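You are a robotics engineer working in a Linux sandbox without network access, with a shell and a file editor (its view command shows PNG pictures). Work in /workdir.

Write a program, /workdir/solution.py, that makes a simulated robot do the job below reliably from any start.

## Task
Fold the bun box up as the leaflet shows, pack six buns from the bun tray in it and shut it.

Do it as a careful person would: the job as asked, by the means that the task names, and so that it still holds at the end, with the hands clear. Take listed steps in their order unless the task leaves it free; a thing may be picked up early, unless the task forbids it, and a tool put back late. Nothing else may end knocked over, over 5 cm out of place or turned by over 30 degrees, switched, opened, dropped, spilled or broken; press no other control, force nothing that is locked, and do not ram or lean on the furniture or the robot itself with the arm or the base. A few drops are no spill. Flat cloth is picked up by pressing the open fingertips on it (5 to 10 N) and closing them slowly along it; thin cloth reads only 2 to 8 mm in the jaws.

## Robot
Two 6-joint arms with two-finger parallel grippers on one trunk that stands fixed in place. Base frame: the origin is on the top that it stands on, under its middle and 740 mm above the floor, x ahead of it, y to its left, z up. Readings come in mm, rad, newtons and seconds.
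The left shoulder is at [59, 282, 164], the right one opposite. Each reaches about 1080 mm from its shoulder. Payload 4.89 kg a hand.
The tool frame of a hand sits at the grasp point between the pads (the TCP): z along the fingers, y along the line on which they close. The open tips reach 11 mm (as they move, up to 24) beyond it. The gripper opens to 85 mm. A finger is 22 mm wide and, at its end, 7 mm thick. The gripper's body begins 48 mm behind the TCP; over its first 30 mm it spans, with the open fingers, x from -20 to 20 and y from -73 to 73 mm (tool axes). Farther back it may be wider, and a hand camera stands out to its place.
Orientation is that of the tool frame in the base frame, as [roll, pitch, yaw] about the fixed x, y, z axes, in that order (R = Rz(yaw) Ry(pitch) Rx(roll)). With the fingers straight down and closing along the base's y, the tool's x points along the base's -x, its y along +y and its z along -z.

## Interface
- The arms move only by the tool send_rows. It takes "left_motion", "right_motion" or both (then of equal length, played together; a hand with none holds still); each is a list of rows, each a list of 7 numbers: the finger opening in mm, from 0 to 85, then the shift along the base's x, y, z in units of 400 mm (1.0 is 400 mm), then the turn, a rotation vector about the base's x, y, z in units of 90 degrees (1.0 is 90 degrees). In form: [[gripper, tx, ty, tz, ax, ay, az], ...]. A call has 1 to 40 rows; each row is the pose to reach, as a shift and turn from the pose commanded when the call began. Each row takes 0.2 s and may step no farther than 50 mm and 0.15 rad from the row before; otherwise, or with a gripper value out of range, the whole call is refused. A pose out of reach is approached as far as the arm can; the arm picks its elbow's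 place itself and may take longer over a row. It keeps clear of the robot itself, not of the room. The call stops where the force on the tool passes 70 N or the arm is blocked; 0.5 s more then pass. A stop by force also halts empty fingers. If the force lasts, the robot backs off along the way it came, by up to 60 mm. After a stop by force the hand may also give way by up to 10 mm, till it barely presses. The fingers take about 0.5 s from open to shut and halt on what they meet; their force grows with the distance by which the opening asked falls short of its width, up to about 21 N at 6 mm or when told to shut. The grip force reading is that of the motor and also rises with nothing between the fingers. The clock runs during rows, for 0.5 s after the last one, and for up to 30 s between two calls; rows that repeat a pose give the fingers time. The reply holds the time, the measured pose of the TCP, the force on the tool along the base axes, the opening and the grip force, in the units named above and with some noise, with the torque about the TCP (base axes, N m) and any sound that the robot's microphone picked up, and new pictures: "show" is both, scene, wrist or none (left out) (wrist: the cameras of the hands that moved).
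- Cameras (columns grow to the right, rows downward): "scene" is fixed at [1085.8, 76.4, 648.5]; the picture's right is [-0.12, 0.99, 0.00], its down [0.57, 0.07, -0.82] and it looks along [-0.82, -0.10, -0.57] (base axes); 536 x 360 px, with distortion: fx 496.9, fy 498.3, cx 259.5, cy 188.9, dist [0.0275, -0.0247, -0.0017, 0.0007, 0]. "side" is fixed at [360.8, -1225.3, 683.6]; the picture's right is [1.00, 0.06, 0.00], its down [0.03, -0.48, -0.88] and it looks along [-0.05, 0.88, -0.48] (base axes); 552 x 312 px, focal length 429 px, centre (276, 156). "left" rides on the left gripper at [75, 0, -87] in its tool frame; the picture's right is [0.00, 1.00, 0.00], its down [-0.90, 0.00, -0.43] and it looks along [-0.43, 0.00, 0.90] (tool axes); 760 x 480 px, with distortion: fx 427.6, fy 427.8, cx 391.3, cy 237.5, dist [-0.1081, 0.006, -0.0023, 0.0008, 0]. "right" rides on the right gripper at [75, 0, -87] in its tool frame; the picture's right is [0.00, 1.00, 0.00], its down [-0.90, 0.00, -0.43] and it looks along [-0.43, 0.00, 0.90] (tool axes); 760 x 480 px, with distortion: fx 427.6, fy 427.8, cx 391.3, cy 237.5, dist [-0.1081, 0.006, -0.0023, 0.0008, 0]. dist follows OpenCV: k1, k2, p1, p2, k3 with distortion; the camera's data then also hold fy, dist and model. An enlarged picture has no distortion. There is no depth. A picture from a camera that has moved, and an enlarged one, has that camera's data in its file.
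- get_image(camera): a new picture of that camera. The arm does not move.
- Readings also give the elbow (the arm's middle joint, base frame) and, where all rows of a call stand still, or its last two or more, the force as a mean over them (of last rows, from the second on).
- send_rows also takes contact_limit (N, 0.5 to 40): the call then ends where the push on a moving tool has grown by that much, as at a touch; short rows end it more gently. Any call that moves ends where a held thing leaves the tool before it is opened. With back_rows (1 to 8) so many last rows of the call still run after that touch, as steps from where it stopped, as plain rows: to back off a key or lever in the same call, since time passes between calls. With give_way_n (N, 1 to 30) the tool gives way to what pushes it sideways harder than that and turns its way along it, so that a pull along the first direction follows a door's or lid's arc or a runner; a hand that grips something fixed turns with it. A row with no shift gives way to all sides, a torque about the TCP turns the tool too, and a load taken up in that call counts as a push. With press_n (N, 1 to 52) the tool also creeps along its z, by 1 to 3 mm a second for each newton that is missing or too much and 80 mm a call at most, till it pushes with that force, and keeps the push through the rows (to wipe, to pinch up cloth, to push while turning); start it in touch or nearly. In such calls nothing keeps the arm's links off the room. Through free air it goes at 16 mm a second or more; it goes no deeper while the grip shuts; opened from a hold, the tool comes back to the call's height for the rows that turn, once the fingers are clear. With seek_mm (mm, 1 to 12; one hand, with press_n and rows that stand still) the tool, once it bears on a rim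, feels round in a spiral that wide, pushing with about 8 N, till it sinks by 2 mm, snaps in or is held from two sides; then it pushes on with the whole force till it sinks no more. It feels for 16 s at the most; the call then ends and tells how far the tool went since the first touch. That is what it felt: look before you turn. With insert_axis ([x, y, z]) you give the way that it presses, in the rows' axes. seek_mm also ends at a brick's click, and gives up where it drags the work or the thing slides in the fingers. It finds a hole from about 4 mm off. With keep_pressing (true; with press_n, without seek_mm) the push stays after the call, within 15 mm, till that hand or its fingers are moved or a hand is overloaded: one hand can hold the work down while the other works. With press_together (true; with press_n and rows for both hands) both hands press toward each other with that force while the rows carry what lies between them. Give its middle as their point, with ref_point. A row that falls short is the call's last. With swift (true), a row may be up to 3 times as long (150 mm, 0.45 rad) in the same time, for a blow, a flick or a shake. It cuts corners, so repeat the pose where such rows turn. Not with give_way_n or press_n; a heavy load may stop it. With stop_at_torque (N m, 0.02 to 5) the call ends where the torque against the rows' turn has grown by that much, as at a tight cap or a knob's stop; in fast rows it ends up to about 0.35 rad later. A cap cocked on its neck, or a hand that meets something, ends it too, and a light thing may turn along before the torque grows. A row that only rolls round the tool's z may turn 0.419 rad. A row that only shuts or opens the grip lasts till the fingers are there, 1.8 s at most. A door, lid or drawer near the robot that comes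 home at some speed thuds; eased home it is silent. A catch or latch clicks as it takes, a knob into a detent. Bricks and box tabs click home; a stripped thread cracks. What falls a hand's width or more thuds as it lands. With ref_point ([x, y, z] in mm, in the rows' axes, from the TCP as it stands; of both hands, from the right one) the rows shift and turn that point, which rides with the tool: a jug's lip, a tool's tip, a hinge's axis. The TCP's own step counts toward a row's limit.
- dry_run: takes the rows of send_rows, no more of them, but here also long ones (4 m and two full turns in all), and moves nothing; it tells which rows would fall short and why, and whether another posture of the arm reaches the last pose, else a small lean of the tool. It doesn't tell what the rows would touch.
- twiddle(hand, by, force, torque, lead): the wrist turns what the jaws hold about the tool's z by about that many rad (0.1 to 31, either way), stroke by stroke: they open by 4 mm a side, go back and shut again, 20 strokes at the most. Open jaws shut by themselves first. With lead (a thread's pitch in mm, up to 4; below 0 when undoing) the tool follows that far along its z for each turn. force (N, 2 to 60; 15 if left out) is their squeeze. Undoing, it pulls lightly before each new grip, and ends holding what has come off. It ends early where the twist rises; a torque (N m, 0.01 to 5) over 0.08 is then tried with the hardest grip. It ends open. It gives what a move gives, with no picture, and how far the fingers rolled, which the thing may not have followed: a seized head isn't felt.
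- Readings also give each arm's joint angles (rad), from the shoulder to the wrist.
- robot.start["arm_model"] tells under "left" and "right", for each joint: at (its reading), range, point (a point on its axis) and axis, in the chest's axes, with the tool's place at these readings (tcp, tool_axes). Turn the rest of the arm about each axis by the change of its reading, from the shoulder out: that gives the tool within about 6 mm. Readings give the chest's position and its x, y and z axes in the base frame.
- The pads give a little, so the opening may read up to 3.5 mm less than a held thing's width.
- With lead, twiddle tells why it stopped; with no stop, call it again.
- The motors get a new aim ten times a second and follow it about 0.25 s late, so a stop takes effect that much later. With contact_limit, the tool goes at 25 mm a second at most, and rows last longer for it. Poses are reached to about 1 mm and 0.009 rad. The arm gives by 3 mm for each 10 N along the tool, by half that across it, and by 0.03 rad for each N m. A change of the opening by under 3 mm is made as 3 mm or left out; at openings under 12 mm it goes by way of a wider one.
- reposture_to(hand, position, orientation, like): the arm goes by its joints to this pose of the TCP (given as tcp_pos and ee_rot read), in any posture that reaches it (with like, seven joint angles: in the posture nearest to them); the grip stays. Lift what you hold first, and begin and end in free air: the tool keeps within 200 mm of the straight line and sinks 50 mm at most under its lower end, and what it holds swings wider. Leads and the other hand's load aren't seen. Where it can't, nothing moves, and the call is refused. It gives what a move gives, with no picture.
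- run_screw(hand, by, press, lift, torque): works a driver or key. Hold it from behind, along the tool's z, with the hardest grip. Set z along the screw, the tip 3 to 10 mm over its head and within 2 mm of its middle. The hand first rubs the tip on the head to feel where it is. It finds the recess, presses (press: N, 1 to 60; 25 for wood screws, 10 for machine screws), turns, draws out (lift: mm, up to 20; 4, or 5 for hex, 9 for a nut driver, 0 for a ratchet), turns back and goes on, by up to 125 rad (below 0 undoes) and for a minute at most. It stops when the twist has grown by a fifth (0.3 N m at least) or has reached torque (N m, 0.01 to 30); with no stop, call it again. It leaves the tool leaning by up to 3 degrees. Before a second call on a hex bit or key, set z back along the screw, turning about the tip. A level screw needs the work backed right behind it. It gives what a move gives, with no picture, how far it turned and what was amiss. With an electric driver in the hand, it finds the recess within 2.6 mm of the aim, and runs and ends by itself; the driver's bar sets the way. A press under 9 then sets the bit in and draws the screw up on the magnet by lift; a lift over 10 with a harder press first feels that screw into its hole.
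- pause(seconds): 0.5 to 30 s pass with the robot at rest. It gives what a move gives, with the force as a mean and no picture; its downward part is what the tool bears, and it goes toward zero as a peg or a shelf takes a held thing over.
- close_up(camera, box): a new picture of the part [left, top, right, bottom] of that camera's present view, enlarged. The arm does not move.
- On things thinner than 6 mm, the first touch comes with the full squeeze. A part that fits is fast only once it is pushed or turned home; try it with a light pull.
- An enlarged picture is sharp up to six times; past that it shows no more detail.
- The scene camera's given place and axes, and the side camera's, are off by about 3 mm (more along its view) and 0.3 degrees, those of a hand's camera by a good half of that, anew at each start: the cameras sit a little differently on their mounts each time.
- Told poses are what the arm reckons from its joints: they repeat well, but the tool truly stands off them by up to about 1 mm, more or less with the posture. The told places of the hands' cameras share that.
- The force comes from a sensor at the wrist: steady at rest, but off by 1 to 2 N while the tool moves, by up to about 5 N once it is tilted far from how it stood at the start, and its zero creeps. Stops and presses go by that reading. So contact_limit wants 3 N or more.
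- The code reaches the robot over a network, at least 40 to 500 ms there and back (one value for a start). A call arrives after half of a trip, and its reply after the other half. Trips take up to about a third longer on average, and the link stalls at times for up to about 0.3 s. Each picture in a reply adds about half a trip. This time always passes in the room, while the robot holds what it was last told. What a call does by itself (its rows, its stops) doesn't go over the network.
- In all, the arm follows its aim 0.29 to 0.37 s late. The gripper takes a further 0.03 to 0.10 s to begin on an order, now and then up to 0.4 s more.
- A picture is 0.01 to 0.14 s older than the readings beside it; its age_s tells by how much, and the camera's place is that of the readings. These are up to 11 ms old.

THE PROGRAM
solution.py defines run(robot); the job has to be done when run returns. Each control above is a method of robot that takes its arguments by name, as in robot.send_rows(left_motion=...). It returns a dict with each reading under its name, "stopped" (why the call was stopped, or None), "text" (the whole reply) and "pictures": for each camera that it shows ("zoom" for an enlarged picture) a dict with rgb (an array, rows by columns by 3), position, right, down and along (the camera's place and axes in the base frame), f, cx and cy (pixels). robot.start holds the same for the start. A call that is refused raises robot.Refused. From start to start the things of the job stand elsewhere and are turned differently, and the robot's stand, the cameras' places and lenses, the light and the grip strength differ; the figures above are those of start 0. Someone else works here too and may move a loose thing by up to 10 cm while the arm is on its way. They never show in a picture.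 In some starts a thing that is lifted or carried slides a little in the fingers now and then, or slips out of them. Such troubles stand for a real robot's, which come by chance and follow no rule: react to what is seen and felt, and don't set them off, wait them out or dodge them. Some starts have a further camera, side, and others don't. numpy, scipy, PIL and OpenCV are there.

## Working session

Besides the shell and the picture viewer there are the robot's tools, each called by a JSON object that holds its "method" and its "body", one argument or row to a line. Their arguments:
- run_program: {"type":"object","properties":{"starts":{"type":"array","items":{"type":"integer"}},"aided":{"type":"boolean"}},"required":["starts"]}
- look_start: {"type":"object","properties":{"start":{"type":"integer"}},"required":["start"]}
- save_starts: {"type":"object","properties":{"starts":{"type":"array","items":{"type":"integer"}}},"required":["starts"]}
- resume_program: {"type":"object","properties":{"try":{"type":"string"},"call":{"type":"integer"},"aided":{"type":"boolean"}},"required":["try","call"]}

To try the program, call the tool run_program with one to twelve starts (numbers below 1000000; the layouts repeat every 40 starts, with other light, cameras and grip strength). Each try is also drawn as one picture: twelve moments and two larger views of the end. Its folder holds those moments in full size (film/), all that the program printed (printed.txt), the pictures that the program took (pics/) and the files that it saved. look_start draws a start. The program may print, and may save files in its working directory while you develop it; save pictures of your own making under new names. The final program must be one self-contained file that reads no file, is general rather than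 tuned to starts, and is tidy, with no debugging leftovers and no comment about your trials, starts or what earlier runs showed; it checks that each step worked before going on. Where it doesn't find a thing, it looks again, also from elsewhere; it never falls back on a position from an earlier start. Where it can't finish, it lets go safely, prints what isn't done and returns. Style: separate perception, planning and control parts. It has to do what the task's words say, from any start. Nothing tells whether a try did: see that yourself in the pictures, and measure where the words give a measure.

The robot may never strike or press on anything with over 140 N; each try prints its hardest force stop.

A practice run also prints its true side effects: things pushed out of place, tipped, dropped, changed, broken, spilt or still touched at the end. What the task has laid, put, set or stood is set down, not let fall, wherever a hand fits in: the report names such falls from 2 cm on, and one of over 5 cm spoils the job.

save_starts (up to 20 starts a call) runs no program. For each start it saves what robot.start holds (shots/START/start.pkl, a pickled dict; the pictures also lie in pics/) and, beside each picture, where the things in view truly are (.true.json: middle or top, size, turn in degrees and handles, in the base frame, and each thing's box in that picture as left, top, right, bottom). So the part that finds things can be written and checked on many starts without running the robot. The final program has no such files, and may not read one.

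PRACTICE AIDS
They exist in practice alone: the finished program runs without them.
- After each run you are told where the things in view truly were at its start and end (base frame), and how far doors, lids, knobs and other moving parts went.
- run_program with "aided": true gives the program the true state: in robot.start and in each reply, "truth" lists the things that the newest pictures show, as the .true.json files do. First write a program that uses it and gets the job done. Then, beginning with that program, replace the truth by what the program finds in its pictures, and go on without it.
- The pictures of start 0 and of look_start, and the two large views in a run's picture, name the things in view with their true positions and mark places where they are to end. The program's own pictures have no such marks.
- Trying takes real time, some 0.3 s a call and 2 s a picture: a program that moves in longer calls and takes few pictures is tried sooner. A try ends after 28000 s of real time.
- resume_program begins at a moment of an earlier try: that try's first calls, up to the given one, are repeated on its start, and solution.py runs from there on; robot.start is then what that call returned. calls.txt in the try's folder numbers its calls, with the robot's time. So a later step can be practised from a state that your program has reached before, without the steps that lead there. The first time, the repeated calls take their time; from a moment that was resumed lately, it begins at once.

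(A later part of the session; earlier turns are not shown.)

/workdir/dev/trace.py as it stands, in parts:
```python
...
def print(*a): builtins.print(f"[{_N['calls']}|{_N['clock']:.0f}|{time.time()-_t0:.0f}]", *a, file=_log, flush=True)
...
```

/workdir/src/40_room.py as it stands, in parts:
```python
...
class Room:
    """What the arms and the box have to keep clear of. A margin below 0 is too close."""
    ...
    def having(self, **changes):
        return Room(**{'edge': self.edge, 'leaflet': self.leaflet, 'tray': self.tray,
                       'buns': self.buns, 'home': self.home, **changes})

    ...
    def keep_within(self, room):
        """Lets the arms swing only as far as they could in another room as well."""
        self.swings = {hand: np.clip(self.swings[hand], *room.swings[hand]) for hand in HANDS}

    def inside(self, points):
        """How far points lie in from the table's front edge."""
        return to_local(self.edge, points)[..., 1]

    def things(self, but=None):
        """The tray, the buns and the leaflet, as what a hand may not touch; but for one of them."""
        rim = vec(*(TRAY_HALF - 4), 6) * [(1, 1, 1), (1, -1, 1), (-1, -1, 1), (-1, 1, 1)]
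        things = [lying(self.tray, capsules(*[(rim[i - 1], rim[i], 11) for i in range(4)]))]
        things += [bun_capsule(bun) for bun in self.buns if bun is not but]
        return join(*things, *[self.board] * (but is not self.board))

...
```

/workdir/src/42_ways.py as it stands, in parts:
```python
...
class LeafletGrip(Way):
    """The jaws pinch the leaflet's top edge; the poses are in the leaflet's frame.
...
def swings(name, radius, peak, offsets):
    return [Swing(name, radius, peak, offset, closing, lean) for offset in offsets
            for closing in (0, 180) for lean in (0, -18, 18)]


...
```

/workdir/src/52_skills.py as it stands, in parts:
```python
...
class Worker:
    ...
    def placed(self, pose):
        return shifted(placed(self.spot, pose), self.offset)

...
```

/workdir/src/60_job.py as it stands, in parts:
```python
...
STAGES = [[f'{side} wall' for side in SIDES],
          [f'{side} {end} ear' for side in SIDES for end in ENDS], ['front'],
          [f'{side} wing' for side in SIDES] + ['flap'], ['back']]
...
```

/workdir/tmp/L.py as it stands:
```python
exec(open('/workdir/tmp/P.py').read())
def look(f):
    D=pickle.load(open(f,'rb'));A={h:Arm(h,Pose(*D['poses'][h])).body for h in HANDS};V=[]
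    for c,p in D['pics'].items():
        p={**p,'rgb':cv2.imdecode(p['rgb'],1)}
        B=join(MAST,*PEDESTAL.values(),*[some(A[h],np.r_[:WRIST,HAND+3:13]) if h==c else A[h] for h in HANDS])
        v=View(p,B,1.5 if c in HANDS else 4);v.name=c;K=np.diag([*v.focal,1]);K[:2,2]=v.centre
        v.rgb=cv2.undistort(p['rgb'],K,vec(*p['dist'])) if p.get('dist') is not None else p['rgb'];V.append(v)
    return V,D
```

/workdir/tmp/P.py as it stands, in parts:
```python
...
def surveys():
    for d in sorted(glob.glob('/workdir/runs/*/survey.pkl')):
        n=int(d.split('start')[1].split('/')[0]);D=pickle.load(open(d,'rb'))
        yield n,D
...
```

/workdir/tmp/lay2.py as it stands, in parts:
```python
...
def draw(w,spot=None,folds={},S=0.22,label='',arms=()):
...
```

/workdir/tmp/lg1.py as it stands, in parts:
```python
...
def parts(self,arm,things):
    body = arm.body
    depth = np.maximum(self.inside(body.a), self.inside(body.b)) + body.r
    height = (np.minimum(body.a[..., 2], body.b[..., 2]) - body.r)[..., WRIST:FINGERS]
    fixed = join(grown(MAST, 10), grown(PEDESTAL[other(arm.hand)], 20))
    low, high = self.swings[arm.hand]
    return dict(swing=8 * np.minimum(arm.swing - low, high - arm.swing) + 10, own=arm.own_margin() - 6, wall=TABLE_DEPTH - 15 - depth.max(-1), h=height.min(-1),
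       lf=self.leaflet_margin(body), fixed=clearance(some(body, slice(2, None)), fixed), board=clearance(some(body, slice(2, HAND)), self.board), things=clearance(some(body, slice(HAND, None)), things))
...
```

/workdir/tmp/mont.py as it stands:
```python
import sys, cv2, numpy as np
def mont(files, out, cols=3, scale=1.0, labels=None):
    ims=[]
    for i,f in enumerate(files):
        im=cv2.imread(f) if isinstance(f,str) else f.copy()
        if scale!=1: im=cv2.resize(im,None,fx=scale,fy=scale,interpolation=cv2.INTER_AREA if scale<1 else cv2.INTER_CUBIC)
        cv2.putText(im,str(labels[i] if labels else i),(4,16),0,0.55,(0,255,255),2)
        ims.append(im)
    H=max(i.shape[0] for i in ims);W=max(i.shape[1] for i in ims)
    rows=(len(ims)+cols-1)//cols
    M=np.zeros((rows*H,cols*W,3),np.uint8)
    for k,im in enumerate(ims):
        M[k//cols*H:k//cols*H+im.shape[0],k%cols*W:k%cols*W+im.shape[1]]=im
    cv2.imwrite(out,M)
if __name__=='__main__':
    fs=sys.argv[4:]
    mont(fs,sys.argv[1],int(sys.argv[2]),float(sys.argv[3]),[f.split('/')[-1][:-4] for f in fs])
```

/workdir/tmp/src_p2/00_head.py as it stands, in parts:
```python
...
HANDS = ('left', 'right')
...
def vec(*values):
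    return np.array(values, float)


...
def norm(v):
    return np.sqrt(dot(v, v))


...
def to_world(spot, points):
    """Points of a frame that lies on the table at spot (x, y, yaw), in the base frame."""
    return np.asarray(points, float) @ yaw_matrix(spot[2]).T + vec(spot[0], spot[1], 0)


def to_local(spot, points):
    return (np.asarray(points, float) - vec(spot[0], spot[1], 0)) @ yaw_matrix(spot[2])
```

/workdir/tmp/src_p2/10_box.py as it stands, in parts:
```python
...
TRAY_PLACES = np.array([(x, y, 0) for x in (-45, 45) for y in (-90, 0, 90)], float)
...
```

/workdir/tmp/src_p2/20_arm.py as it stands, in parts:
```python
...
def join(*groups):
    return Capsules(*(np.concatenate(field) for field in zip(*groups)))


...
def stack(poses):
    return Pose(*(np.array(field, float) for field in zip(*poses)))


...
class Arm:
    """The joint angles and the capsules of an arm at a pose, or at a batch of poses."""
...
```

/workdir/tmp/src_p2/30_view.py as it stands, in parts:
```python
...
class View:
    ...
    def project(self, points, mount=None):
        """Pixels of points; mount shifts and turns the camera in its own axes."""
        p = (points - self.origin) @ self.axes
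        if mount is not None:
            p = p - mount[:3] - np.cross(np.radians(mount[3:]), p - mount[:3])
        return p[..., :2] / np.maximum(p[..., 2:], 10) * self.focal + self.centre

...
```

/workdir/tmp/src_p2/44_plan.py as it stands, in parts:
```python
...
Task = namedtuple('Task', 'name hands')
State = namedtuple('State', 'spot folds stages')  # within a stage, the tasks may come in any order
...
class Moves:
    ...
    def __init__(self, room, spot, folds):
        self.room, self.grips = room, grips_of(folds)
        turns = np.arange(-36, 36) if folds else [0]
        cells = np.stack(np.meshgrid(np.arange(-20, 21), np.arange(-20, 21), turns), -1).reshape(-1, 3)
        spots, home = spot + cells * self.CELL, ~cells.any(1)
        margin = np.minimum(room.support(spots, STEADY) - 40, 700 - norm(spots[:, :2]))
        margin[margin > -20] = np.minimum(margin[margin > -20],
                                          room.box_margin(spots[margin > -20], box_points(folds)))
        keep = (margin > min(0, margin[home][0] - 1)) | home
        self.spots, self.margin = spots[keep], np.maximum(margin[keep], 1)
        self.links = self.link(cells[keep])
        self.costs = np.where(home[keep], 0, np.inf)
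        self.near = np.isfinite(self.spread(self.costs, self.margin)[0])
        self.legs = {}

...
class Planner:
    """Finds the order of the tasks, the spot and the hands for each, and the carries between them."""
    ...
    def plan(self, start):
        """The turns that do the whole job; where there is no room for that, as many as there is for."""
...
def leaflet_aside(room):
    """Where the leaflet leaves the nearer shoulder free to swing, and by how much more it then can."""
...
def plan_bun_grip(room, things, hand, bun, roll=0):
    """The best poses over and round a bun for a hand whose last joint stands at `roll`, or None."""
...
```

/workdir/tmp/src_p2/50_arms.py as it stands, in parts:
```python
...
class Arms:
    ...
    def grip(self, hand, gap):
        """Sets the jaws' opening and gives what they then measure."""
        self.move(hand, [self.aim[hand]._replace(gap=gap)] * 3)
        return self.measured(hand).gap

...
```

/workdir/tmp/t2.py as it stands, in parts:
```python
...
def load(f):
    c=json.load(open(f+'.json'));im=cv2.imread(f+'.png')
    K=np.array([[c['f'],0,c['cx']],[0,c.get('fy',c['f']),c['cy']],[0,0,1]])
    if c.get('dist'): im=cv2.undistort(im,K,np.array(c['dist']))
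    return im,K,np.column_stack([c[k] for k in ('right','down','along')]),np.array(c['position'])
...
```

```bash
cd /workdir && for s in 205 228 225 237; do echo == $s; ./lg 055_start$s 0 2000 | grep -vE "glances|fit" | cut -c1-250 | head -14; grep -m1 STATE runs/055_start$s/log.txt | cut -c1-330; done; cat tmp/P.py tmp/p2.py tmp/all.sh; cat tmp/mock.py
```

```text
== 205
11 TRAY [334. 90. 164.] [84. 86. 82. 86. 80. 78.] [334.0,94.0,6.0] -15.0
11 LEAFLET [-203.3 142.1 41.7] 0.5 40.2s
11 EDGE [317.9 -321.4 44.7] 110.3 24.6s
11 PLANNED 0 [] cost 0 27s
12 travel l 13 [611.7 25.7 303.1] F [-0.1,0.3,0.9] O[-3,0,0] g 85.1 0.1 
13 travel r 14 [264.7 -317.7 265.7] F [-0.5,0.8,-0.4] g 85.1 0.1 
13 Trying again: no hand can take the leaflet.
14 travel l 3 [611.7 25.9 303.2] F [-0.2,-0.3,0.2] g 85.1 0.0 
15 travel r 3 [263.4 -317.1 265.5] F [0.1,0.6,-0.5] g 85.1 0.0 
26 LEAFLET [-203.6 143.5 42.1] 0.5 7.9s
27 travel l 13 [612.4 26.1 303.8] F [-0.5,-0.1,0.1] O[-3,-1,1] g 85.1 0.1 
28 travel r 14 [264.2 -317.7 265.8] F [-0.1,0.6,0.0] g 85.1 0.0 
28 Trying again: no hand can take the leaflet.
29 travel l 3 [612.2 25.3 302.9] F [-0.5,0.2,0.3] g 85.1 0.1 
[11|9|140] STATE {'call': 11, 'spot': [140.1, -256.5, 40.8], 'folds': {}, 'done': [], 'filled': [], 'room': [[317.9, -321.4, 44.7], [-203.3, 142.1, 41.7], [334.0, 90.0, 164.0], [[402.1, 164.1, 0.0], [377.3, 77.6, 0.0], [352.4, -8.9, 0.0], [315.6, 188.9, 0.0], [290.7, 102.4, 0.0], [265.9, 15.9, 0.0]], [-203.3, 142.1, 41.7]], 'res
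== 228
11 TRAY [354. 122. 4.] [88. 88. 88. 85. 87. 84.] None None
11 LEAFLET [-171.1 61.7 41.8] 0.6 49.2s
11 EDGE [309.1 -306.2 45.3] 175.2 24.8s
11 PLANNED 0 [] cost 0 35s
12 travel l 15 [681.6 378.5 284.7] F [-0.6,-0.2,-0.6] O[0,3,0] g 85.2 0.1 
13 travel r 13 [448.7 -124. 297.3] F [0.0,-0.1,0.6] g 85.2 0.0 
13 LGRIP right [24.6 138.6 260.6] [84.8 -24.9 -46.8] 16.75 [-171.1 61.7 41.8] [-230.8 8.4 41.8]
14 travel r 40 [5.5 91.6 298.1] F [0.1,0.2,0.1] g 66.0 0.1 
15 travel r 40 [-185.6 435.6 345.8] F [-0.2,0.4,1.8] g 66.0 0.1 
16 travel r 2 [-185.9 435.5 346.] F [0.0,0.1,1.7] g 66.0 0.0 
17 take_edge r 18 [-185.5 435.7 271.1] F [-0.2,0.6,2.6] g 66.0 0.0 r18: TOUCH right hand out of reach,approached as far as the arm can: row 18 (row 18: the arm would meet the robots body; short by 4.0 mm and 0.0 rad)
18 grip r 3 [-185.6 435.7 271.2] F [-0.2,0.8,2.6] g 66.0 0.0 
19 leave_edge r 4 [-185.5 435.7 345.4] F [0.1,0.1,1.7] g 66.0 0.0 
19 Trying again: a finger met the leaflet.
[11|8|130] STATE {'call': 11, 'spot': [88.8, -154.1, 21.8], 'folds': {}, 'done': [], 'filled': [], 'room': [[309.1, -306.2, 45.3], [-171.1, 61.7, 41.8], [354.0, 122.0, 4.0], [[315.4, 29.1, 0.0], [309.1, 118.9, 0.0], [302.8, 208.6, 0.0], [405.2, 35.4, 0.0], [398.9, 125.1, 0.0], [392.6, 214.9, 0.0]], [-171.1, 61.7, 41.8]], 'rest':
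== 225
11 TRAY [374. -494. 80.] [85. 85. 85. 85. 86. 84.] None None
11 LEAFLET [508.8 -61.2 308.6] 0.5 41.8s
11 EDGE [-237.7 -242.6 315.6] 89.8 25.2s
11 PLANNED 0 [] cost 0 61s
11 Trying again: there is no room for the next step.
14 PLANNED 0 [] cost 0 51s
14 Trying again: there is no room for the next step.
17 PLANNED 0 [] cost 0 53s
17 Trying again: there is no room for the next step.
20 PLANNED 0 [] cost 0 37s
20 Trying again: there is no room for the next step.
23 PLANNED 0 [] cost 0 18s
23 Trying again: there is no room for the next step.
26 PLANNED 0 [] cost 0 20s
[11|10|123] STATE {'call': 11, 'spot': [181.7, -225.1, 296.8], 'folds': {}, 'done': [], 'filled': [], 'room': [[-237.7, -242.6, 315.6], [508.8, -61.2, 308.6], [374.0, -494.0, 80.0], [[454.8, -553.9, 0.0], [366.2, -538.3, 0.0], [277.6, -522.7, 0.0], [470.4, -465.3, 0.0], [381.8, -449.7, 0.0], [293.2, -434.1, 0.0]], [508.8, -61.2,
== 237
11 TRAY [190. -186. 98.] [85. 78. 77. 82. 78. 59.] [188.0,-183.0,6.0] 100.0
11 LEAFLET [437.9 74.1 269.7] 0.5 24.5s
11 EDGE [-132.5 0.7 269.7] 8.0 26.3s
16 TRAY [190. -186. 98.] [87. 82. 77. 84. 81. 74.] [188.0,-183.0,6.0] 100.0
16 LEAFLET [438. 71.5 270.1] 0.5 56.6s
16 EDGE [-132.5 0.8 269.6] 9.6 34.3s
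21 TRAY [190. -186. 98.] [87. 82. 83. 85. 82. 74.] [188.0,-183.0,6.0] 100.0
21 LEAFLET [438.1 71.8 270.2] 0.5 56.5s
21 EDGE [-134.3 0.8 269.7] 23.7 27.3s
21 Giving up: the box,the tray and the leaflet are not all to be seen. Not done: left wall,right wall,left front ear,left back ear,right front ear,right back ear,front,left wing,right wing,flap,back,buns,lid.
21 END
import sys,pickle,glob,time,json
sys.path.insert(0,'/workdir/tmp')
def src(*fs):
    for f in fs: exec(compile(open(f).read(),f,'exec'),globals())
src(*[f for f in sorted(glob.glob('/workdir/src/*.py')) if f[13]<'5'])
np.set_printoptions(precision=1,suppress=True,linewidth=200)
from lay import layout
def pose_of(r,h): return Pose(vec(*r[h+'_tcp_pos']),Rotation.from_euler('xyz',r[h+'_ee_rot']).as_matrix(),max(0,r[h+'_finger_gap']))
def views_of(r,cams=('left','right','scene'),arms=None):
    A={h:Arm(h,pose_of(arms or r,h)).body for h in HANDS};V=[]
    for c,p in r['pictures'].items():
        if c not in cams: continue
        B=join(MAST,*PEDESTAL.values(),*[some(A[h],np.r_[:WRIST,HAND+3:13]) if h==c else A[h] for h in HANDS])
        v=View(p,B,1.5 if c in HANDS else 4);v.rgb=p['rgb'];v.name=c
        K=np.diag([*v.focal,1]);K[:2,2]=v.centre
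        if p.get('dist') is not None: v.rgb=cv2.undistort(p['rgb'],K,vec(*p['dist']))
        V.append(v)
    return V
def surveys():
    for d in sorted(glob.glob('/workdir/runs/*/survey.pkl')):
        n=int(d.split('start')[1].split('/')[0]);D=pickle.load(open(d,'rb'))
        yield n,D
def overlay(v,spot,folds):
    im=v.rgb[:,:,::-1].copy()
    l,i,at,n=silhouette(v,spot,folds,np.zeros(6))
    if len(at):
        o,f=edge_offsets(v,at,n,4)
        for p,k in zip(at,f): cv2.circle(im,tuple(np.int32(p*8)),8,(0,255,0) if k else (0,0,255),-1,shift=3)
    return im
# planner only: whole job without and with the leaflet aside
import sys,glob,pickle,time
for f in sorted(glob.glob('/workdir/tmp/src_p2/*.py')): exec(compile(open(f).read(),f,'exec'),globals())
W=pickle.load(open('/workdir/tmp/worlds.pkl','rb'))
def short(n): return ''.join(w[0] for w in n.split())+(n[-3] if 'wing' in n else n[1] if ' ' not in n else '')
for n in map(int,sys.argv[1:]):
    w=W[n];room=Room(w['edge'],w['leaflet'],w['tray'],list(to_world(w['tray'],TRAY_PLACES)))
    goal,gain=leaflet_aside(room)
    for r in [room]+[room.having(leaflet=goal)]*int(gain>8):
        t=time.time()
        buns=tuple({Task('bun',tuple(h for h in HANDS if plan_bun_grip(r,r.things(b),h,b))) for b in r.buns})
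        stages=tuple(tuple(Task(x,HANDS) for x in s) for s in STAGES)+(buns,(Task('lid',HANDS),))
        p=Planner(r,Counter(),np.random.default_rng(0));T=p.plan(State(vec(*w['box']),{},stages))
        ok=T and not T[-1].then.stages
        s=' '.join(''.join(f">{m.hand[0]}{'t' if m.grip.lean else ''}" for m in x.carries)+short(x.choice.step.name)+x.choice.hand[0].upper() for x in T)
        print(n,'aside' if r is not room else f'gain{gain:.0f}','OK' if ok else 'FAIL',f'cost {sum(x.choice.cost for x in T):.0f} carries {sum(len(x.carries) for x in T)} dead {len({d[0] for d in p.dead_ends})}',[''.join(h[0] for h in b.hands) for b in buns],s,T and np.round(T[-1].then.spot).tolist(),f'{time.time()-t:.0f}s',flush=True)
export OMP_NUM_THREADS=1 OPENBLAS_NUM_THREADS=1
cd /workdir; S=$1; shift; A=();B=(); i=0
for n in ${@:-$(seq 0 39)}; do if ((i++%2)); then B+=($n); else A+=($n); fi; done
python3 $S ${A[@]} > tmp/o0.txt 2>&1 & python3 $S ${B[@]} > tmp/o1.txt 2>&1; wait; cat tmp/o0.txt tmp/o1.txt | sort -s -n -k1,1
import sys,glob,pickle,time,traceback
for f in sorted(glob.glob('/workdir/src/*.py')): exec(compile(open(f).read(),f,'exec'),globals())
np.set_printoptions(precision=0,suppress=True,linewidth=200)
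W=pickle.load(open('/workdir/tmp/worlds.pkl','rb'))
class Mock:
    class Refused(Exception): pass
    def __init__(s,n):
        s.r=dict(pickle.load(open(f'/workdir/shots/{n}/start.pkl','rb')));s.start=dict(s.r);s.rows=0;s.calls=0;s.worst=[];s.job=None
    def pose(s,h): return Pose(vec(*s.r[h+'_tcp_pos']),Rotation.from_euler('xyz',s.r[h+'_ee_rot']).as_matrix(),max(0,s.r[h+'_finger_gap']))
    def send_rows(s,**k):
        h='left' if 'left_motion' in k else 'right';M=np.array(k[h+'_motion']);p=s.pose(h);s.rows+=len(M);s.calls+=1
        assert len(M)<=40
        P=Pose(p.p+M[:,1:4]*400,Rotation.from_rotvec(M[:,4:]*np.pi/2).as_matrix()@p.R,M[:,0])
        a=Arm(h,P);o=arm_clearance(a.body,Arm(other(h),s.pose(other(h))).body).min()
        m=s.job.room.arm_margin(a,capsules(((0,0,-99),(0,0,-99),1))).min()
        if min(o,m)<-3: s.worst.append(f"{'/'.join([f.name for f in traceback.extract_stack()[:-1] if f.name not in ('call','move','fly')][-2:])}:{h[0]}:{o:.0f},{m:.0f}")
        s.r={**s.r,h+'_tcp_pos':P.p[-1],h+'_ee_rot':Rotation.from_matrix(P.R[-1]).as_euler('xyz'),h+'_finger_gap':M[-1,0],'text':'heard: click','stopped':None}
        return s.r
    def pause(s,seconds): s.rows+=seconds*5;return s.r
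def survey(j):
    j.spot=vec(*w['box']);j.room=Room(w['edge'],w['leaflet'],w['tray'],list(to_world(w['tray'],TRAY_PLACES)));j.arms.robot.job=j
Job.survey=survey
Job.find_box=lambda j,*a,**k:([],Fit(j.spot,j.folds,1,1))
Job.find_leaflet=lambda j:j.go_to_rest()
shows_bun=lambda *a:1
Job.fit=lambda j,*a:Fit(j.spot,j.folds,1,1)
shows_rather=lambda *a:1
find_buns=lambda *a:list(job.room.buns)+[to_world(job.spot,Pack.PLACES[i]*(1,1,0)) for i in job.filled]
Arms.views=lambda *a:[None]
Arms.holds=lambda *a:True
Worker.bear_on_edge=lambda w,way:w.lower(way.start)
Worker.snap_in=lambda w,way:setattr(w.arms,'heard','click')
Mock.dry_run=lambda s,**k:{'text':''}
Arms.force=lambda *a:np.zeros(3)
Arms.press=lambda *a,**k:None
_g=Arms.grip
Arms.grip=lambda a,h,g:max(_g(a,h,g),3)
_sl=Job.slide_leaflet
def sl(j,goal): out.append(f'L{norm(goal[:2]-j.room.leaflet[:2]):.0f}');_sl(j,goal)
Job.slide_leaflet=sl
MOST_TRIES=3
def short(n): return ''.join(w[0] for w in n.split())+(n[-3] if 'wing' in n else n[1] if ' ' not in n else '')
_c=Job.carry
def carry(j,hand,grip,path): out.append(f">{hand[0]}{'t' if grip.lean else ''}({path[-1][0]:.0f},{path[-1][1]:.0f},{wrap(path[-1][2]):.0f})");_c(j,hand,grip,path)
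Job.carry=carry
_r=Job.get_ready
def ready(j):
    c=_r(j);out.append(f"{short(c.step.name)}{c.hand[0].upper()}");return c
Job.get_ready=ready
_m=Job.make_plan
Job.make_plan=lambda j:(out.append('P'),_m(j))[1]
import builtins
def print(*a): out.append('['+' '.join(map(str,a))+']')
if __name__=='__main__':
  for n in map(int,sys.argv[1:]):
    w=W[n];R=Mock(n);out=[];t=time.time();job=Job(R)
    try: job.work();job.tidy_up()
    except Trouble as e: out.append('FAIL '+str(e))
    except Exception: out.append(traceback.format_exc())
    builtins.print(n,' '.join(out),f'| {R.calls} calls {R.rows/5+R.calls*.8:.0f}s sim, {time.time()-t:.0f}s cpu',R.worst,flush=True)
```

```bash
cd /workdir && cat tmp/lg1.py | head -30; cat tmp/lay2.py | head -40
```

```text
import sys,glob,pickle
for f in sorted(glob.glob('/workdir/src/*.py')): exec(compile(open(f).read(),f,'exec'),globals())
np.set_printoptions(precision=0,suppress=True,linewidth=200)
W=pickle.load(open('/workdir/tmp/worlds.pkl','rb'))
def parts(self,arm,things):
    body = arm.body
    depth = np.maximum(self.inside(body.a), self.inside(body.b)) + body.r
    height = (np.minimum(body.a[..., 2], body.b[..., 2]) - body.r)[..., WRIST:FINGERS]
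    fixed = join(grown(MAST, 10), grown(PEDESTAL[other(arm.hand)], 20))
    low, high = self.swings[arm.hand]
    return dict(swing=8 * np.minimum(arm.swing - low, high - arm.swing) + 10, own=arm.own_margin() - 6, wall=TABLE_DEPTH - 15 - depth.max(-1), h=height.min(-1),
       lf=self.leaflet_margin(body), fixed=clearance(some(body, slice(2, None)), fixed), board=clearance(some(body, slice(2, HAND)), self.board), things=clearance(some(body, slice(HAND, None)), things))
for n in map(int,sys.argv[1:]):
    w=W[n];room=Room(w['edge'],w['leaflet'],w['tray'],list(to_world(w['tray'],TRAY_PLACES)))
    goal,gain=leaflet_aside(room);there=room.having(leaflet=goal);things=room.things(room.board)
    print(n,'leaflet',w['leaflet'],'goal',goal,gain,room.swings,'edge',w['edge'])
    opts=[]
    for hand, side, height, slant, flip in itertools.product(HANDS, (-1, 1), (120,170, 220, 265), (15,30, 42, 54,66), (1, -1)):
        grip = LeafletGrip(side, height, slant, flip)
        ps=[parts(each,Arm(hand, placed(each.leaflet, grip.poses)),things) for each in (room,there)]
        m={k:min(p[k].min() for p in ps) for k in ps[0]}
        opts.append((min(m.values()),hand,side,height,slant,flip,{k:round(float(v)) for k,v in m.items() if v<15}))
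    for hand in HANDS:
      for side in (-1,1):
        for o in sorted([o for o in opts if o[1]==hand and o[2]==side],key=lambda o:-o[0])[:2]: print('   ',o[1:])
from P import *
W=pickle.load(open('/workdir/tmp/worlds.pkl','rb'))
def draw(w,spot=None,folds={},S=0.22,label='',arms=()):
    im=np.full((int(1150*S),int(1300*S),3),255,np.uint8)
    px=lambda P:np.int32(np.stack([(650-np.asarray(P)[...,1])*S,(750-np.asarray(P)[...,0])*S],-1))
    cv2.fillPoly(im,[px(to_world(w['edge'],[(-2000,0,0),(2000,0,0),(2000,890,0),(-2000,890,0)]))],(225,225,225))
    for s in box_solids(w['box'] if spot is None else spot,folds): cv2.polylines(im,[cv2.convexHull(px(s))],True,(30,90,160),1)
    cv2.polylines(im,[px(to_world(w['tray'],[(x*100,y*145,0) for x,y in((1,1),(1,-1),(-1,-1),(-1,1))]))],True,(0,140,0),1)
    cv2.polylines(im,[px(to_world(w['leaflet'],on_leaflet([(-215,0),(215,0),(215,310),(-215,310)])))],True,(200,0,200),1)
    for c,r in((SHOULDER['left'],75),(SHOULDER['right'],75),(vec(0,0,0),45)): cv2.circle(im,tuple(px(c)),int(r*S),(0,0,0),-1)
    for c in SHOULDER.values(): cv2.circle(im,tuple(px(c)),int(255*S),(150,150,255),1)
    cv2.putText(im,label,(3,14),0,.5,(0,0,255),1);cv2.rectangle(im,(0,0),im.shape[1::-1],(0,0,0))
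    return im
if __name__=='__main__':
    ims=[draw(W[i],label=str(i),S=.17) for i in range(40)]
    cv2.imwrite('/workdir/tmp/a.png',np.vstack([np.hstack(ims[i:i+8]) for i in range(0,40,8)]))
```

```bash
cd /workdir && cat > tmp/p3.py <<'E'
# planner only, pretending that the flat blank can be turned
import sys,glob,pickle,time
for f in sorted(glob.glob('/workdir/src/*.py')): exec(compile(open(f).read().replace("np.arange(-36, 36) if folds else [0]","np.arange(-36, 36)"),f,'exec'),globals())
W=pickle.load(open('/workdir/tmp/worlds.pkl','rb'))
def short(n): return ''.join(w[0] for w in n.split())+(n[-3] if 'wing' in n else n[1] if ' ' not in n else '')
for n in map(int,sys.argv[1:]):
    w=W[n];r=Room(w['edge'],w['leaflet'],w['tray'],list(to_world(w['tray'],TRAY_PLACES)))
    t=time.time()
    buns=tuple({Task('bun',tuple(h for h in HANDS if plan_bun_grip(r,r.things(b),h,b))) for b in r.buns})
    stages=tuple(tuple(Task(x,HANDS) for x in s) for s in STAGES)+(buns,(Task('lid',HANDS),))
    p=Planner(r,Counter(),np.random.default_rng(0));T=p.plan(State(vec(*w['box']),{},stages))
    ok=T and not T[-1].then.stages
    s=' '.join(''.join(f">{m.hand[0]}{'t' if m.grip.lean else ''}" for m in x.carries)+short(x.choice.step.name)+x.choice.hand[0].upper() for x in T)
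    print(n,np.round(r.swings['left']),'OK' if ok else 'FAIL',f'cost {sum(x.choice.cost for x in T):.0f} carries {sum(len(x.carries) for x in T)}',s,np.round(w['box']),T and np.round(T[0].then.spot).tolist(),f'{time.time()-t:.0f}s',flush=True)
E
timeout 570 bash tmp/all.sh tmp/p3.py 0 1 5 7 11 12 14 16 19 24 28 34 38 25
```

```text
(no output)
```

```bash
cd /workdir && pkill -f p3.py; cat tmp/o0.txt tmp/o1.txt | sort -s -n -k1,1; cd tmp; python3 - <<'E'
from lay2 import *
ims=[draw(W[i],label=str(i),S=.24) for i in (0,1,5,7,11,12,14,16,19,24,28,34,38,25,37,9)]
cv2.imwrite('/workdir/tmp/o.png',np.vstack([np.hstack(ims[i:i+4]) for i in range(0,16,4)]))
E
```

```text
0 [-14. 102.] FAIL cost 0 carries 0  [ 188. -233.   13.] [] 95s
1 [-19. 116.] FAIL cost 0 carries 0  [  35. -210.   32.] [] 103s
5 [-41. 116.] FAIL cost 0 carries 0  [ 143. -253.   41.] [] 6s
7 [ -2. 102.] FAIL cost 0 carries 0  [225. -55.  27.] [] 117s
11 [-36. 100.] FAIL cost 0 carries 0  [  60. -200.   25.] [] 102s
12 [-38. 104.] FAIL cost 0 carries 0  [ 109. -226.   38.] [] 6s
14 [-36. 102.] FAIL cost 0 carries 0  [ 153. -260.   53.] [] 5s
16 [-48. 116.] FAIL cost 0 carries 0  [  18. -211.   33.] [] 124s
19 [-46. 102.] OK cost 1865 carries 8 >rlwR >rrwR lfeR rbeR >rlbeL >lrfeR frR >rflL >rlwiL >rrwiR >rbaL buR liR [ 110. -208.   22.] [160.0, -133.0, 37.0] 47s
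24 [  0. 102.] FAIL cost 0 carries 0  [  85. -190.   17.] [] 111s
28 [-28. 104.] FAIL cost 0 carries 0  [  91. -153.   22.] [] 93s
34 [-58. 116.] FAIL cost 0 carries 0  [ 126. -254.   45.] [] 5s
38 [-18. 104.] FAIL cost 0 carries 0  [ 157. -137.   68.] [] 117s
```

View /workdir/tmp/o.png

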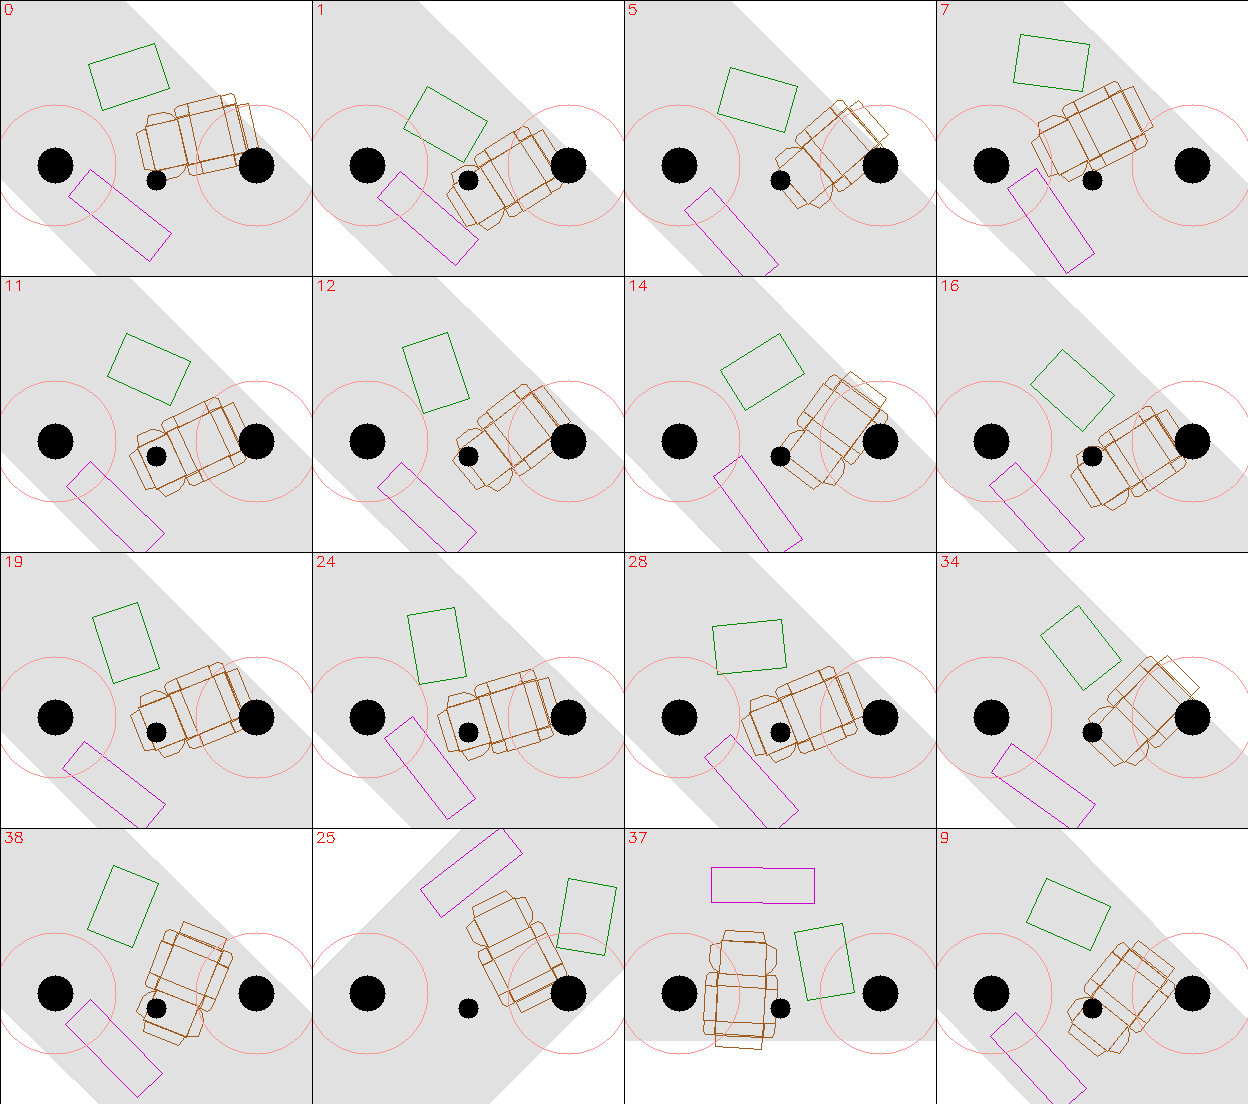

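```bash
cd /workdir && python3 - <<'E'
import pickle,numpy as np
r=pickle.load(open('shots/0/start.pkl','rb'))
for h in('left','right'):
    m=r['arm_model'][h]
    for k,v in m.items():
        if isinstance(v,list) and isinstance(v[0],dict):
            for j in v: print(h,j)
        else: print(h,k,v)
E
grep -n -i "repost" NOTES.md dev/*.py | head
```

```text
left at [0.0082, -0.07278, 0.0, 1.83225, 1.76069, 1.57115, 0.00925]
left range [[-2.96706, 2.96706], [-1.65806, 1.95477], [0.0, 0.0], [0.03491, 2.86234], [-1.15192, 4.76475], [-2.96706, 2.96706], [-3.05433, 3.05433]]
left point [[60.0, 420.0, 0.0], [58.9, 282.0, 0.0], [58.9, 282.0, 0.0], [29.0, 413.3, 423.9], [414.1, 410.1, 350.4], [413.0, 283.1, 350.4], [513.1, 282.4, 250.5]]
left axis [[0.0, 0.0, -1.0], [0.0081, 1.0, 0.0], [0.0, 0.0, 0.0], [0.0081, 1.0, 0.0], [-0.0081, -1.0, 0.0], [1.0, -0.0081, 0.0011], [-0.0011, -0.0004, 1.0]]
left slides [False, False, False, False, False, False, False]
left tcp [513.3, 282.4, 108.4]
left tool_axes [[-1.0, -0.0011, -0.0011], [-0.0011, 1.0, 0.0004], [0.0011, 0.0004, -1.0]]
right at [0.09879, 0.04346, 0.0, 1.60937, 1.65318, 1.5694, 0.09931]
right range [[-2.96706, 2.96706], [-1.65806, 1.95477], [0.0, 0.0], [0.03491, 2.86234], [-1.15192, 4.76475], [-2.96706, 2.96706], [-3.05433, 3.05433]]
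right point [[60.0, -420.0, 0.0], [46.4, -282.7, 0.0], [46.4, -282.7, 0.0], [77.6, -411.2, 424.6], [466.4, -372.7, 392.5], [453.9, -246.3, 392.5], [553.4, -236.3, 292.6]]
right axis [[0.0, 0.0, 1.0], [-0.0987, 0.9951, 0.0], [0.0, 0.0, 0.0], [-0.0987, 0.9951, 0.0], [0.0987, -0.9951, 0.0], [-0.9951, -0.0987, -0.0004], [0.0002, 0.0014, -1.0]]
right slides [False, False, False, False, False, False, False]
right tcp [553.5, -236.1, 150.5]
right tool_axes [[-1.0, 0.0005, -0.0002], [0.0005, 1.0, 0.0014], [0.0002, 0.0014, -1.0]]
```

```bash
cd /workdir; cat > tmp/lg3.py <<'E'
import sys
exec(open('/workdir/tmp/lg1.py').read().split('for n in map')[0])
for n in map(int,sys.argv[1:]):
    w=W[n];room=Room(w['edge'],w['leaflet'],w['tray'],list(to_world(w['tray'],TRAY_PLACES)))
    goal,gain=leaflet_aside(room);there=room.having(leaflet=goal);room.keep_within(there);things=room.things(room.board)
    print(n,'leaflet',w['leaflet'],'shift',np.round(norm(goal-w['leaflet'])),'foot depth',np.round(room.inside(to_world(w['leaflet'],[(-210,0,0),(210,0,0)]))),'mast at',to_local(w['leaflet'],vec(-45,0,0))[:2],np.round(there.swings['left']))
    ways=list(itertools.product(range(-180,181,30),(-58,-45,-25,0,25,45,58),(0,10,20,31),(1,-1)))
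    grips=[LeafletGrip(*x) for x in ways];poses=stack([g.poses for g in grips])
    for hand in HANDS:
        ps=[parts(each,Arm(hand, placed(each.leaflet, poses)),things) for each in (room,there)]
        m={k:np.minimum(*[p[k].min(1) for p in ps]) for k in ps[0]};t=np.min(list(m.values()),0)
        if t.max()<-30: continue
        print(n,'  ',hand,(t>0).sum(),[(ways[i],{k:round(float(v[i])) for k,v in m.items() if v[i]<t[i]+8}) for i in np.argsort(-t)[:2]])
E
bash tmp/all.sh tmp/lg3.py 0 1 5 7 11 12 14 16 19 24 28 34 38 9
```

```text
0 leaflet [-90. 104.  51.] shift 105.0 foot depth [551. 598.] mast at [ -54. -100.] [-90. 102.]
0    right 148 [((-30, 58, 31, -1), {'own': 22, 'fixed': 24}), ((-30, 58, 31, 1), {'own': 22, 'fixed': 24})]
1 leaflet [-106.  118.   49.] shift 130.0 foot depth [534. 557.] mast at [ -49. -124.] [-90. 116.]
1    right 128 [((-60, 45, 0, 1), {'own': 19, 'fixed': 21}), ((-60, 45, 0, -1), {'own': 19, 'fixed': 21})]
5 leaflet [-192.  148.   42.] shift 80.0 foot depth [637. 612.] mast at [  12. -208.] [-90. 116.]
5    right 94 [((0, 58, 31, 1), {'own': 24, 'fixed': 30}), ((0, 58, 31, -1), {'own': 24, 'fixed': 30})]
7 leaflet [-130.  110.   34.] shift 130.0 foot depth [652. 572.] mast at [   8. -138.] [-90. 102.]
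7    right 62 [((180, 0, 31, -1), {'own': 25}), ((180, 0, 31, 1), {'own': 25})]
9 leaflet [-178.  171.   43.] shift 105.0 foot depth [679. 668.] mast at [ -19. -216.] [-90. 104.]
9    right 0 [((-120, 25, 31, 1), {'wall': -3}), ((-120, 25, 31, -1), {'wall': -3})]
11 leaflet [-174.  119.   46.] shift 80.0 foot depth [653. 659.] mast at [   4. -175.] [-90. 100.]
11    right 100 [((-120, 25, 31, -1), {'own': 22, 'wall': 24, 'fixed': 23}), ((-120, 25, 31, 1), {'own': 22, 'wall': 24, 'fixed': 23})]
12 leaflet [-174.  120.   47.] shift 80.0 foot depth [640. 649.] mast at [   0. -176.] [-90. 104.]
12    right 114 [((-30, 45, 31, 1), {'own': 23, 'fixed': 24}), ((-30, 45, 31, -1), {'own': 23, 'fixed': 24})]
14 leaflet [-173.   34.   36.] shift 80.0 foot depth [614. 552.] mast at [  83. -103.] [-90. 102.]
14    right 220 [((0, -58, 31, -1), {'own': 35, 'fixed': 40}), ((0, -58, 31, 1), {'own': 35, 'fixed': 40})]
16 leaflet [-184.  176.   42.] shift 105.0 foot depth [655. 632.] mast at [ -16. -223.] [-90. 116.]
16    right 62 [((0, 58, 31, 1), {'own': 23, 'wall': 19, 'fixed': 19}), ((0, 58, 31, -1), {'own': 23, 'wall': 19, 'fixed': 19})]
19 leaflet [-170.  130.   52.] shift 80.0 foot depth [624. 676.] mast at [ -26. -179.] [-90. 102.]
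19    right 140 [((-30, 45, 31, -1), {'own': 23, 'fixed': 23}), ((-30, 45, 31, 1), {'own': 23, 'fixed': 23})]
24 leaflet [-106.  101.   38.] shift 130.0 foot depth [616. 560.] mast at [ -13. -117.] [-90. 102.]
24    right 122 [((180, 0, 31, -1), {'own': 26, 'fixed': 28}), ((180, 0, 31, 1), {'own': 26, 'fixed': 28})]
28 leaflet [-169.   64.   42.] shift 80.0 foot depth [609. 585.] mast at [  49. -130.] [-90. 104.]
28    right 190 [((90, -25, 31, 1), {'own': 26, 'fixed': 33}), ((90, -25, 31, -1), {'own': 26, 'fixed': 33})]
34 leaflet [-176.  160.   54.] shift 80.0 foot depth [590. 657.] mast at [ -53. -200.] [-90. 116.]
34    right 158 [((0, 58, 31, 1), {'own': 24, 'fixed': 30}), ((0, 58, 31, -1), {'own': 24, 'fixed': 30})]
38 leaflet [-118.  123.   45.] shift 130.0 foot depth [610. 604.] mast at [ -34. -139.] [-90. 104.]
38    right 112 [((-30, 58, 31, -1), {'own': 20, 'fixed': 24}), ((-30, 58, 31, 1), {'own': 20, 'fixed': 24})]
```

```bash
cd /workdir && python3 - <<'E'
exec(open('/workdir/tmp/L.py').read())
from mont import mont
W=pickle.load(open('/workdir/tmp/worlds.pkl','rb'))
import ast
ims=[];labs=[]
for s in (200,202,203,205,207,210,212,220,221,225,228):
    st=ast.literal_eval([l for l in open(f'/workdir/runs/055_start{s}/log.txt') if 'STATE' in l][0].split('STATE ')[1])
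    e=vec(*st['room'][0]);w=W[s%40]
    print(s,'seen',e,round(float(to_local(e,vec(0,0,0))[1])),'world',w['edge'],round(float(to_local(w['edge'],vec(0,0,0))[1])),'leaflet',st['room'][1],w['leaflet'],'depth',round(float(to_local(e,vec(*st['room'][1][:2],0))[1])))
    if s==205:
        V,D=look(f'/workdir/runs/055_start{s}/look004.pkl');V+=look(f'/workdir/runs/055_start{s}/look003.pkl')[0]+look(f'/workdir/runs/055_start{s}/look001.pkl')[0]
        for v in V:
            im=v.rgb[...,::-1].copy()
            for ee,c in((e,(0,0,255)),(w['edge'],(0,255,0))):
              for d in (0,890):
                P=to_world(ee,[(x,d,0) for x in range(-900,900,25)]);P=P[(P-v.origin)@v.axes[:,2]>30]
                for p in v.project(P): cv2.circle(im,tuple(np.int32(np.clip(p,-9999,9999))),2,c,-1)
            ims.append(im);labs.append(v.name)
mont(ims[:4],'/workdir/tmp/o.png',2,.8,labs)
E
```

```text
200 seen [ 312.2 -306.4   45.5] 437 world [ 309. -309.   45.] 437 leaflet [-84.8, 105.7, 51.5] [-89.9 104.3  51.4] depth 572
202 seen [534.2  -2.3  89.8] 534 world [534.8  -0.   90. ] 535 leaflet [-78.0, -37.1, 87.3] [-88.2 -41.5  85.6] depth 612
203 seen [ 269.9 -271.4   44.8] 383 world [ 271.2 -271.2   45. ] 384 leaflet [-191.8, 174.9, 46.8] [-192.1  176.3   48.5] depth 642
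205 seen [ 317.9 -321.4   44.7] 452 world [ 272. -272.   45.] 385 leaflet [-203.3, 142.1, 41.7] [-191.6  147.8   41.5] depth 696
207 seen [ 306.1 -305.8   45. ] 433 world [ 315.5 -310.1   45.5] 442 leaflet [-159.1, 117.2, 36.0] [-129.6  109.7   34.5] depth 628
210 seen [ 306.7 -305.4   45.1] 433 world [ 313.8 -308.4   45.5] 440 leaflet [-165.9, 67.4, 55.6] [-172.7   77.9   56.9] depth 598
212 seen [ 307.4 -302.5   45.5] 431 world [ 311.3 -305.9   45.5] 436 leaflet [-191.3, 126.0, 48.5] [-173.6  120.2   46.8] depth 656
220 seen [ 312.9 -306.8   45.6] 438 world [ 311.7 -306.3   45.5] 437 leaflet [-249.9, -38.1, 36.1] [-257.7  -43.6   37. ] depth 590
221 seen [ 300.9 -307.9   44.3] 431 world [ 304.9 -304.9   45. ] 431 leaflet [-151.6, 94.4, 65.8] [-158.1   88.7   66.8] depth 604
225 seen [-237.7 -242.6  315.6] 340 world [-240.9 -240.9  -45. ] 341 leaflet [508.8, -61.2, 308.6] [511.4 -59.8 -51.6] depth 652
228 seen [ 309.1 -306.2   45.3] 435 world [ 305.5 -305.5   45. ] 432 leaflet [-171.1, 61.7, 41.8] [-168.8   64.2   41.8] depth 600
```

View /workdir/tmp/o.png

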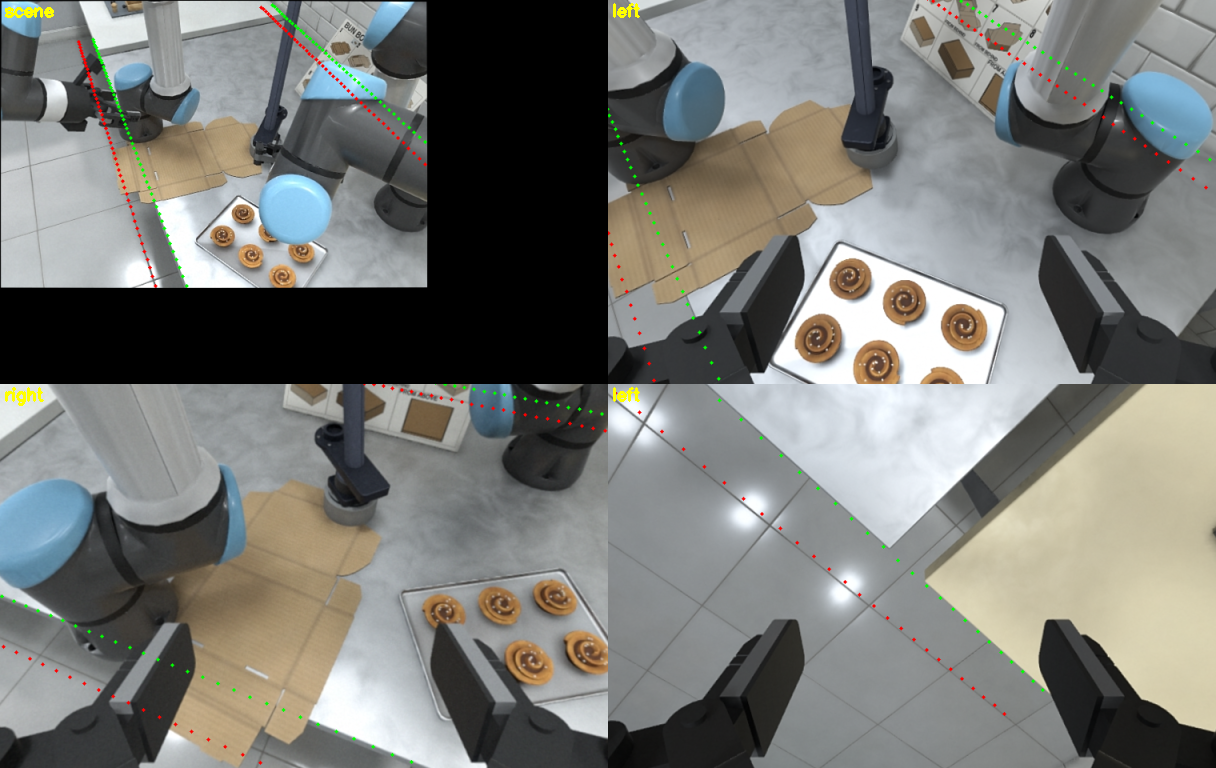

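```bash
cd /workdir && cat > tmp/SV.py <<'E'
exec(open('/workdir/tmp/L.py').read())
import ast,os
W=pickle.load(open('/workdir/tmp/worlds.pkl','rb'))
def survey_runs():
    out={}
    for d in sorted(glob.glob('/workdir/runs/*_start*')):
        if os.path.exists(d+'/look004.pkl') and os.path.exists(d+'/log.txt') and re.match(r'\[\d+\|\d+\|\d+\] +\S*glances',open(d+'/log.txt').readline()):
            out[int(d.split('start')[1])]=d
    return out
def survey_views(d):
    V=[]
    for i in (1,2,3,4): V+=look(f'{d}/look{i:03d}.pkl')[0]
    return V
E
cd tmp && python3 -c "
exec(open('SV.py').read())
print(survey_runs())
print([n for n,D in surveys()])
for n,D in surveys(): print(type(D),len(D), D[0].keys() if isinstance(D,list) else D.keys()); break
"
```

```text
{200: '/workdir/runs/055_start200', 202: '/workdir/runs/055_start202', 203: '/workdir/runs/055_start203', 205: '/workdir/runs/055_start205', 207: '/workdir/runs/055_start207', 210: '/workdir/runs/055_start210', 212: '/workdir/runs/055_start212', 220: '/workdir/runs/055_start220', 221: '/workdir/runs/055_start221', 225: '/workdir/runs/055_start225', 228: '/workdir/runs/055_start228', 237: '/workdir/runs/055_start237'}
[40, 41, 42, 43, 44, 45, 57, 58, 62, 65, 76, 77]
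<class 'list'> 4 dict_keys(['stopped', 'text', 'clock', 'left_tcp_pos', 'left_ee_rot', 'left_force', 'left_ft_torque', 'left_finger_gap', 'left_finger_force', 'left_joint angles', 'left_elbow', 'right_tcp_pos', 'right_ee_rot', 'right_force', 'right_ft_torque', 'right_finger_gap', 'right_finger_force', 'right_joint angles', 'right_elbow', 'chest position', 'chest axes', 'pictures', 'arm_model'])
```

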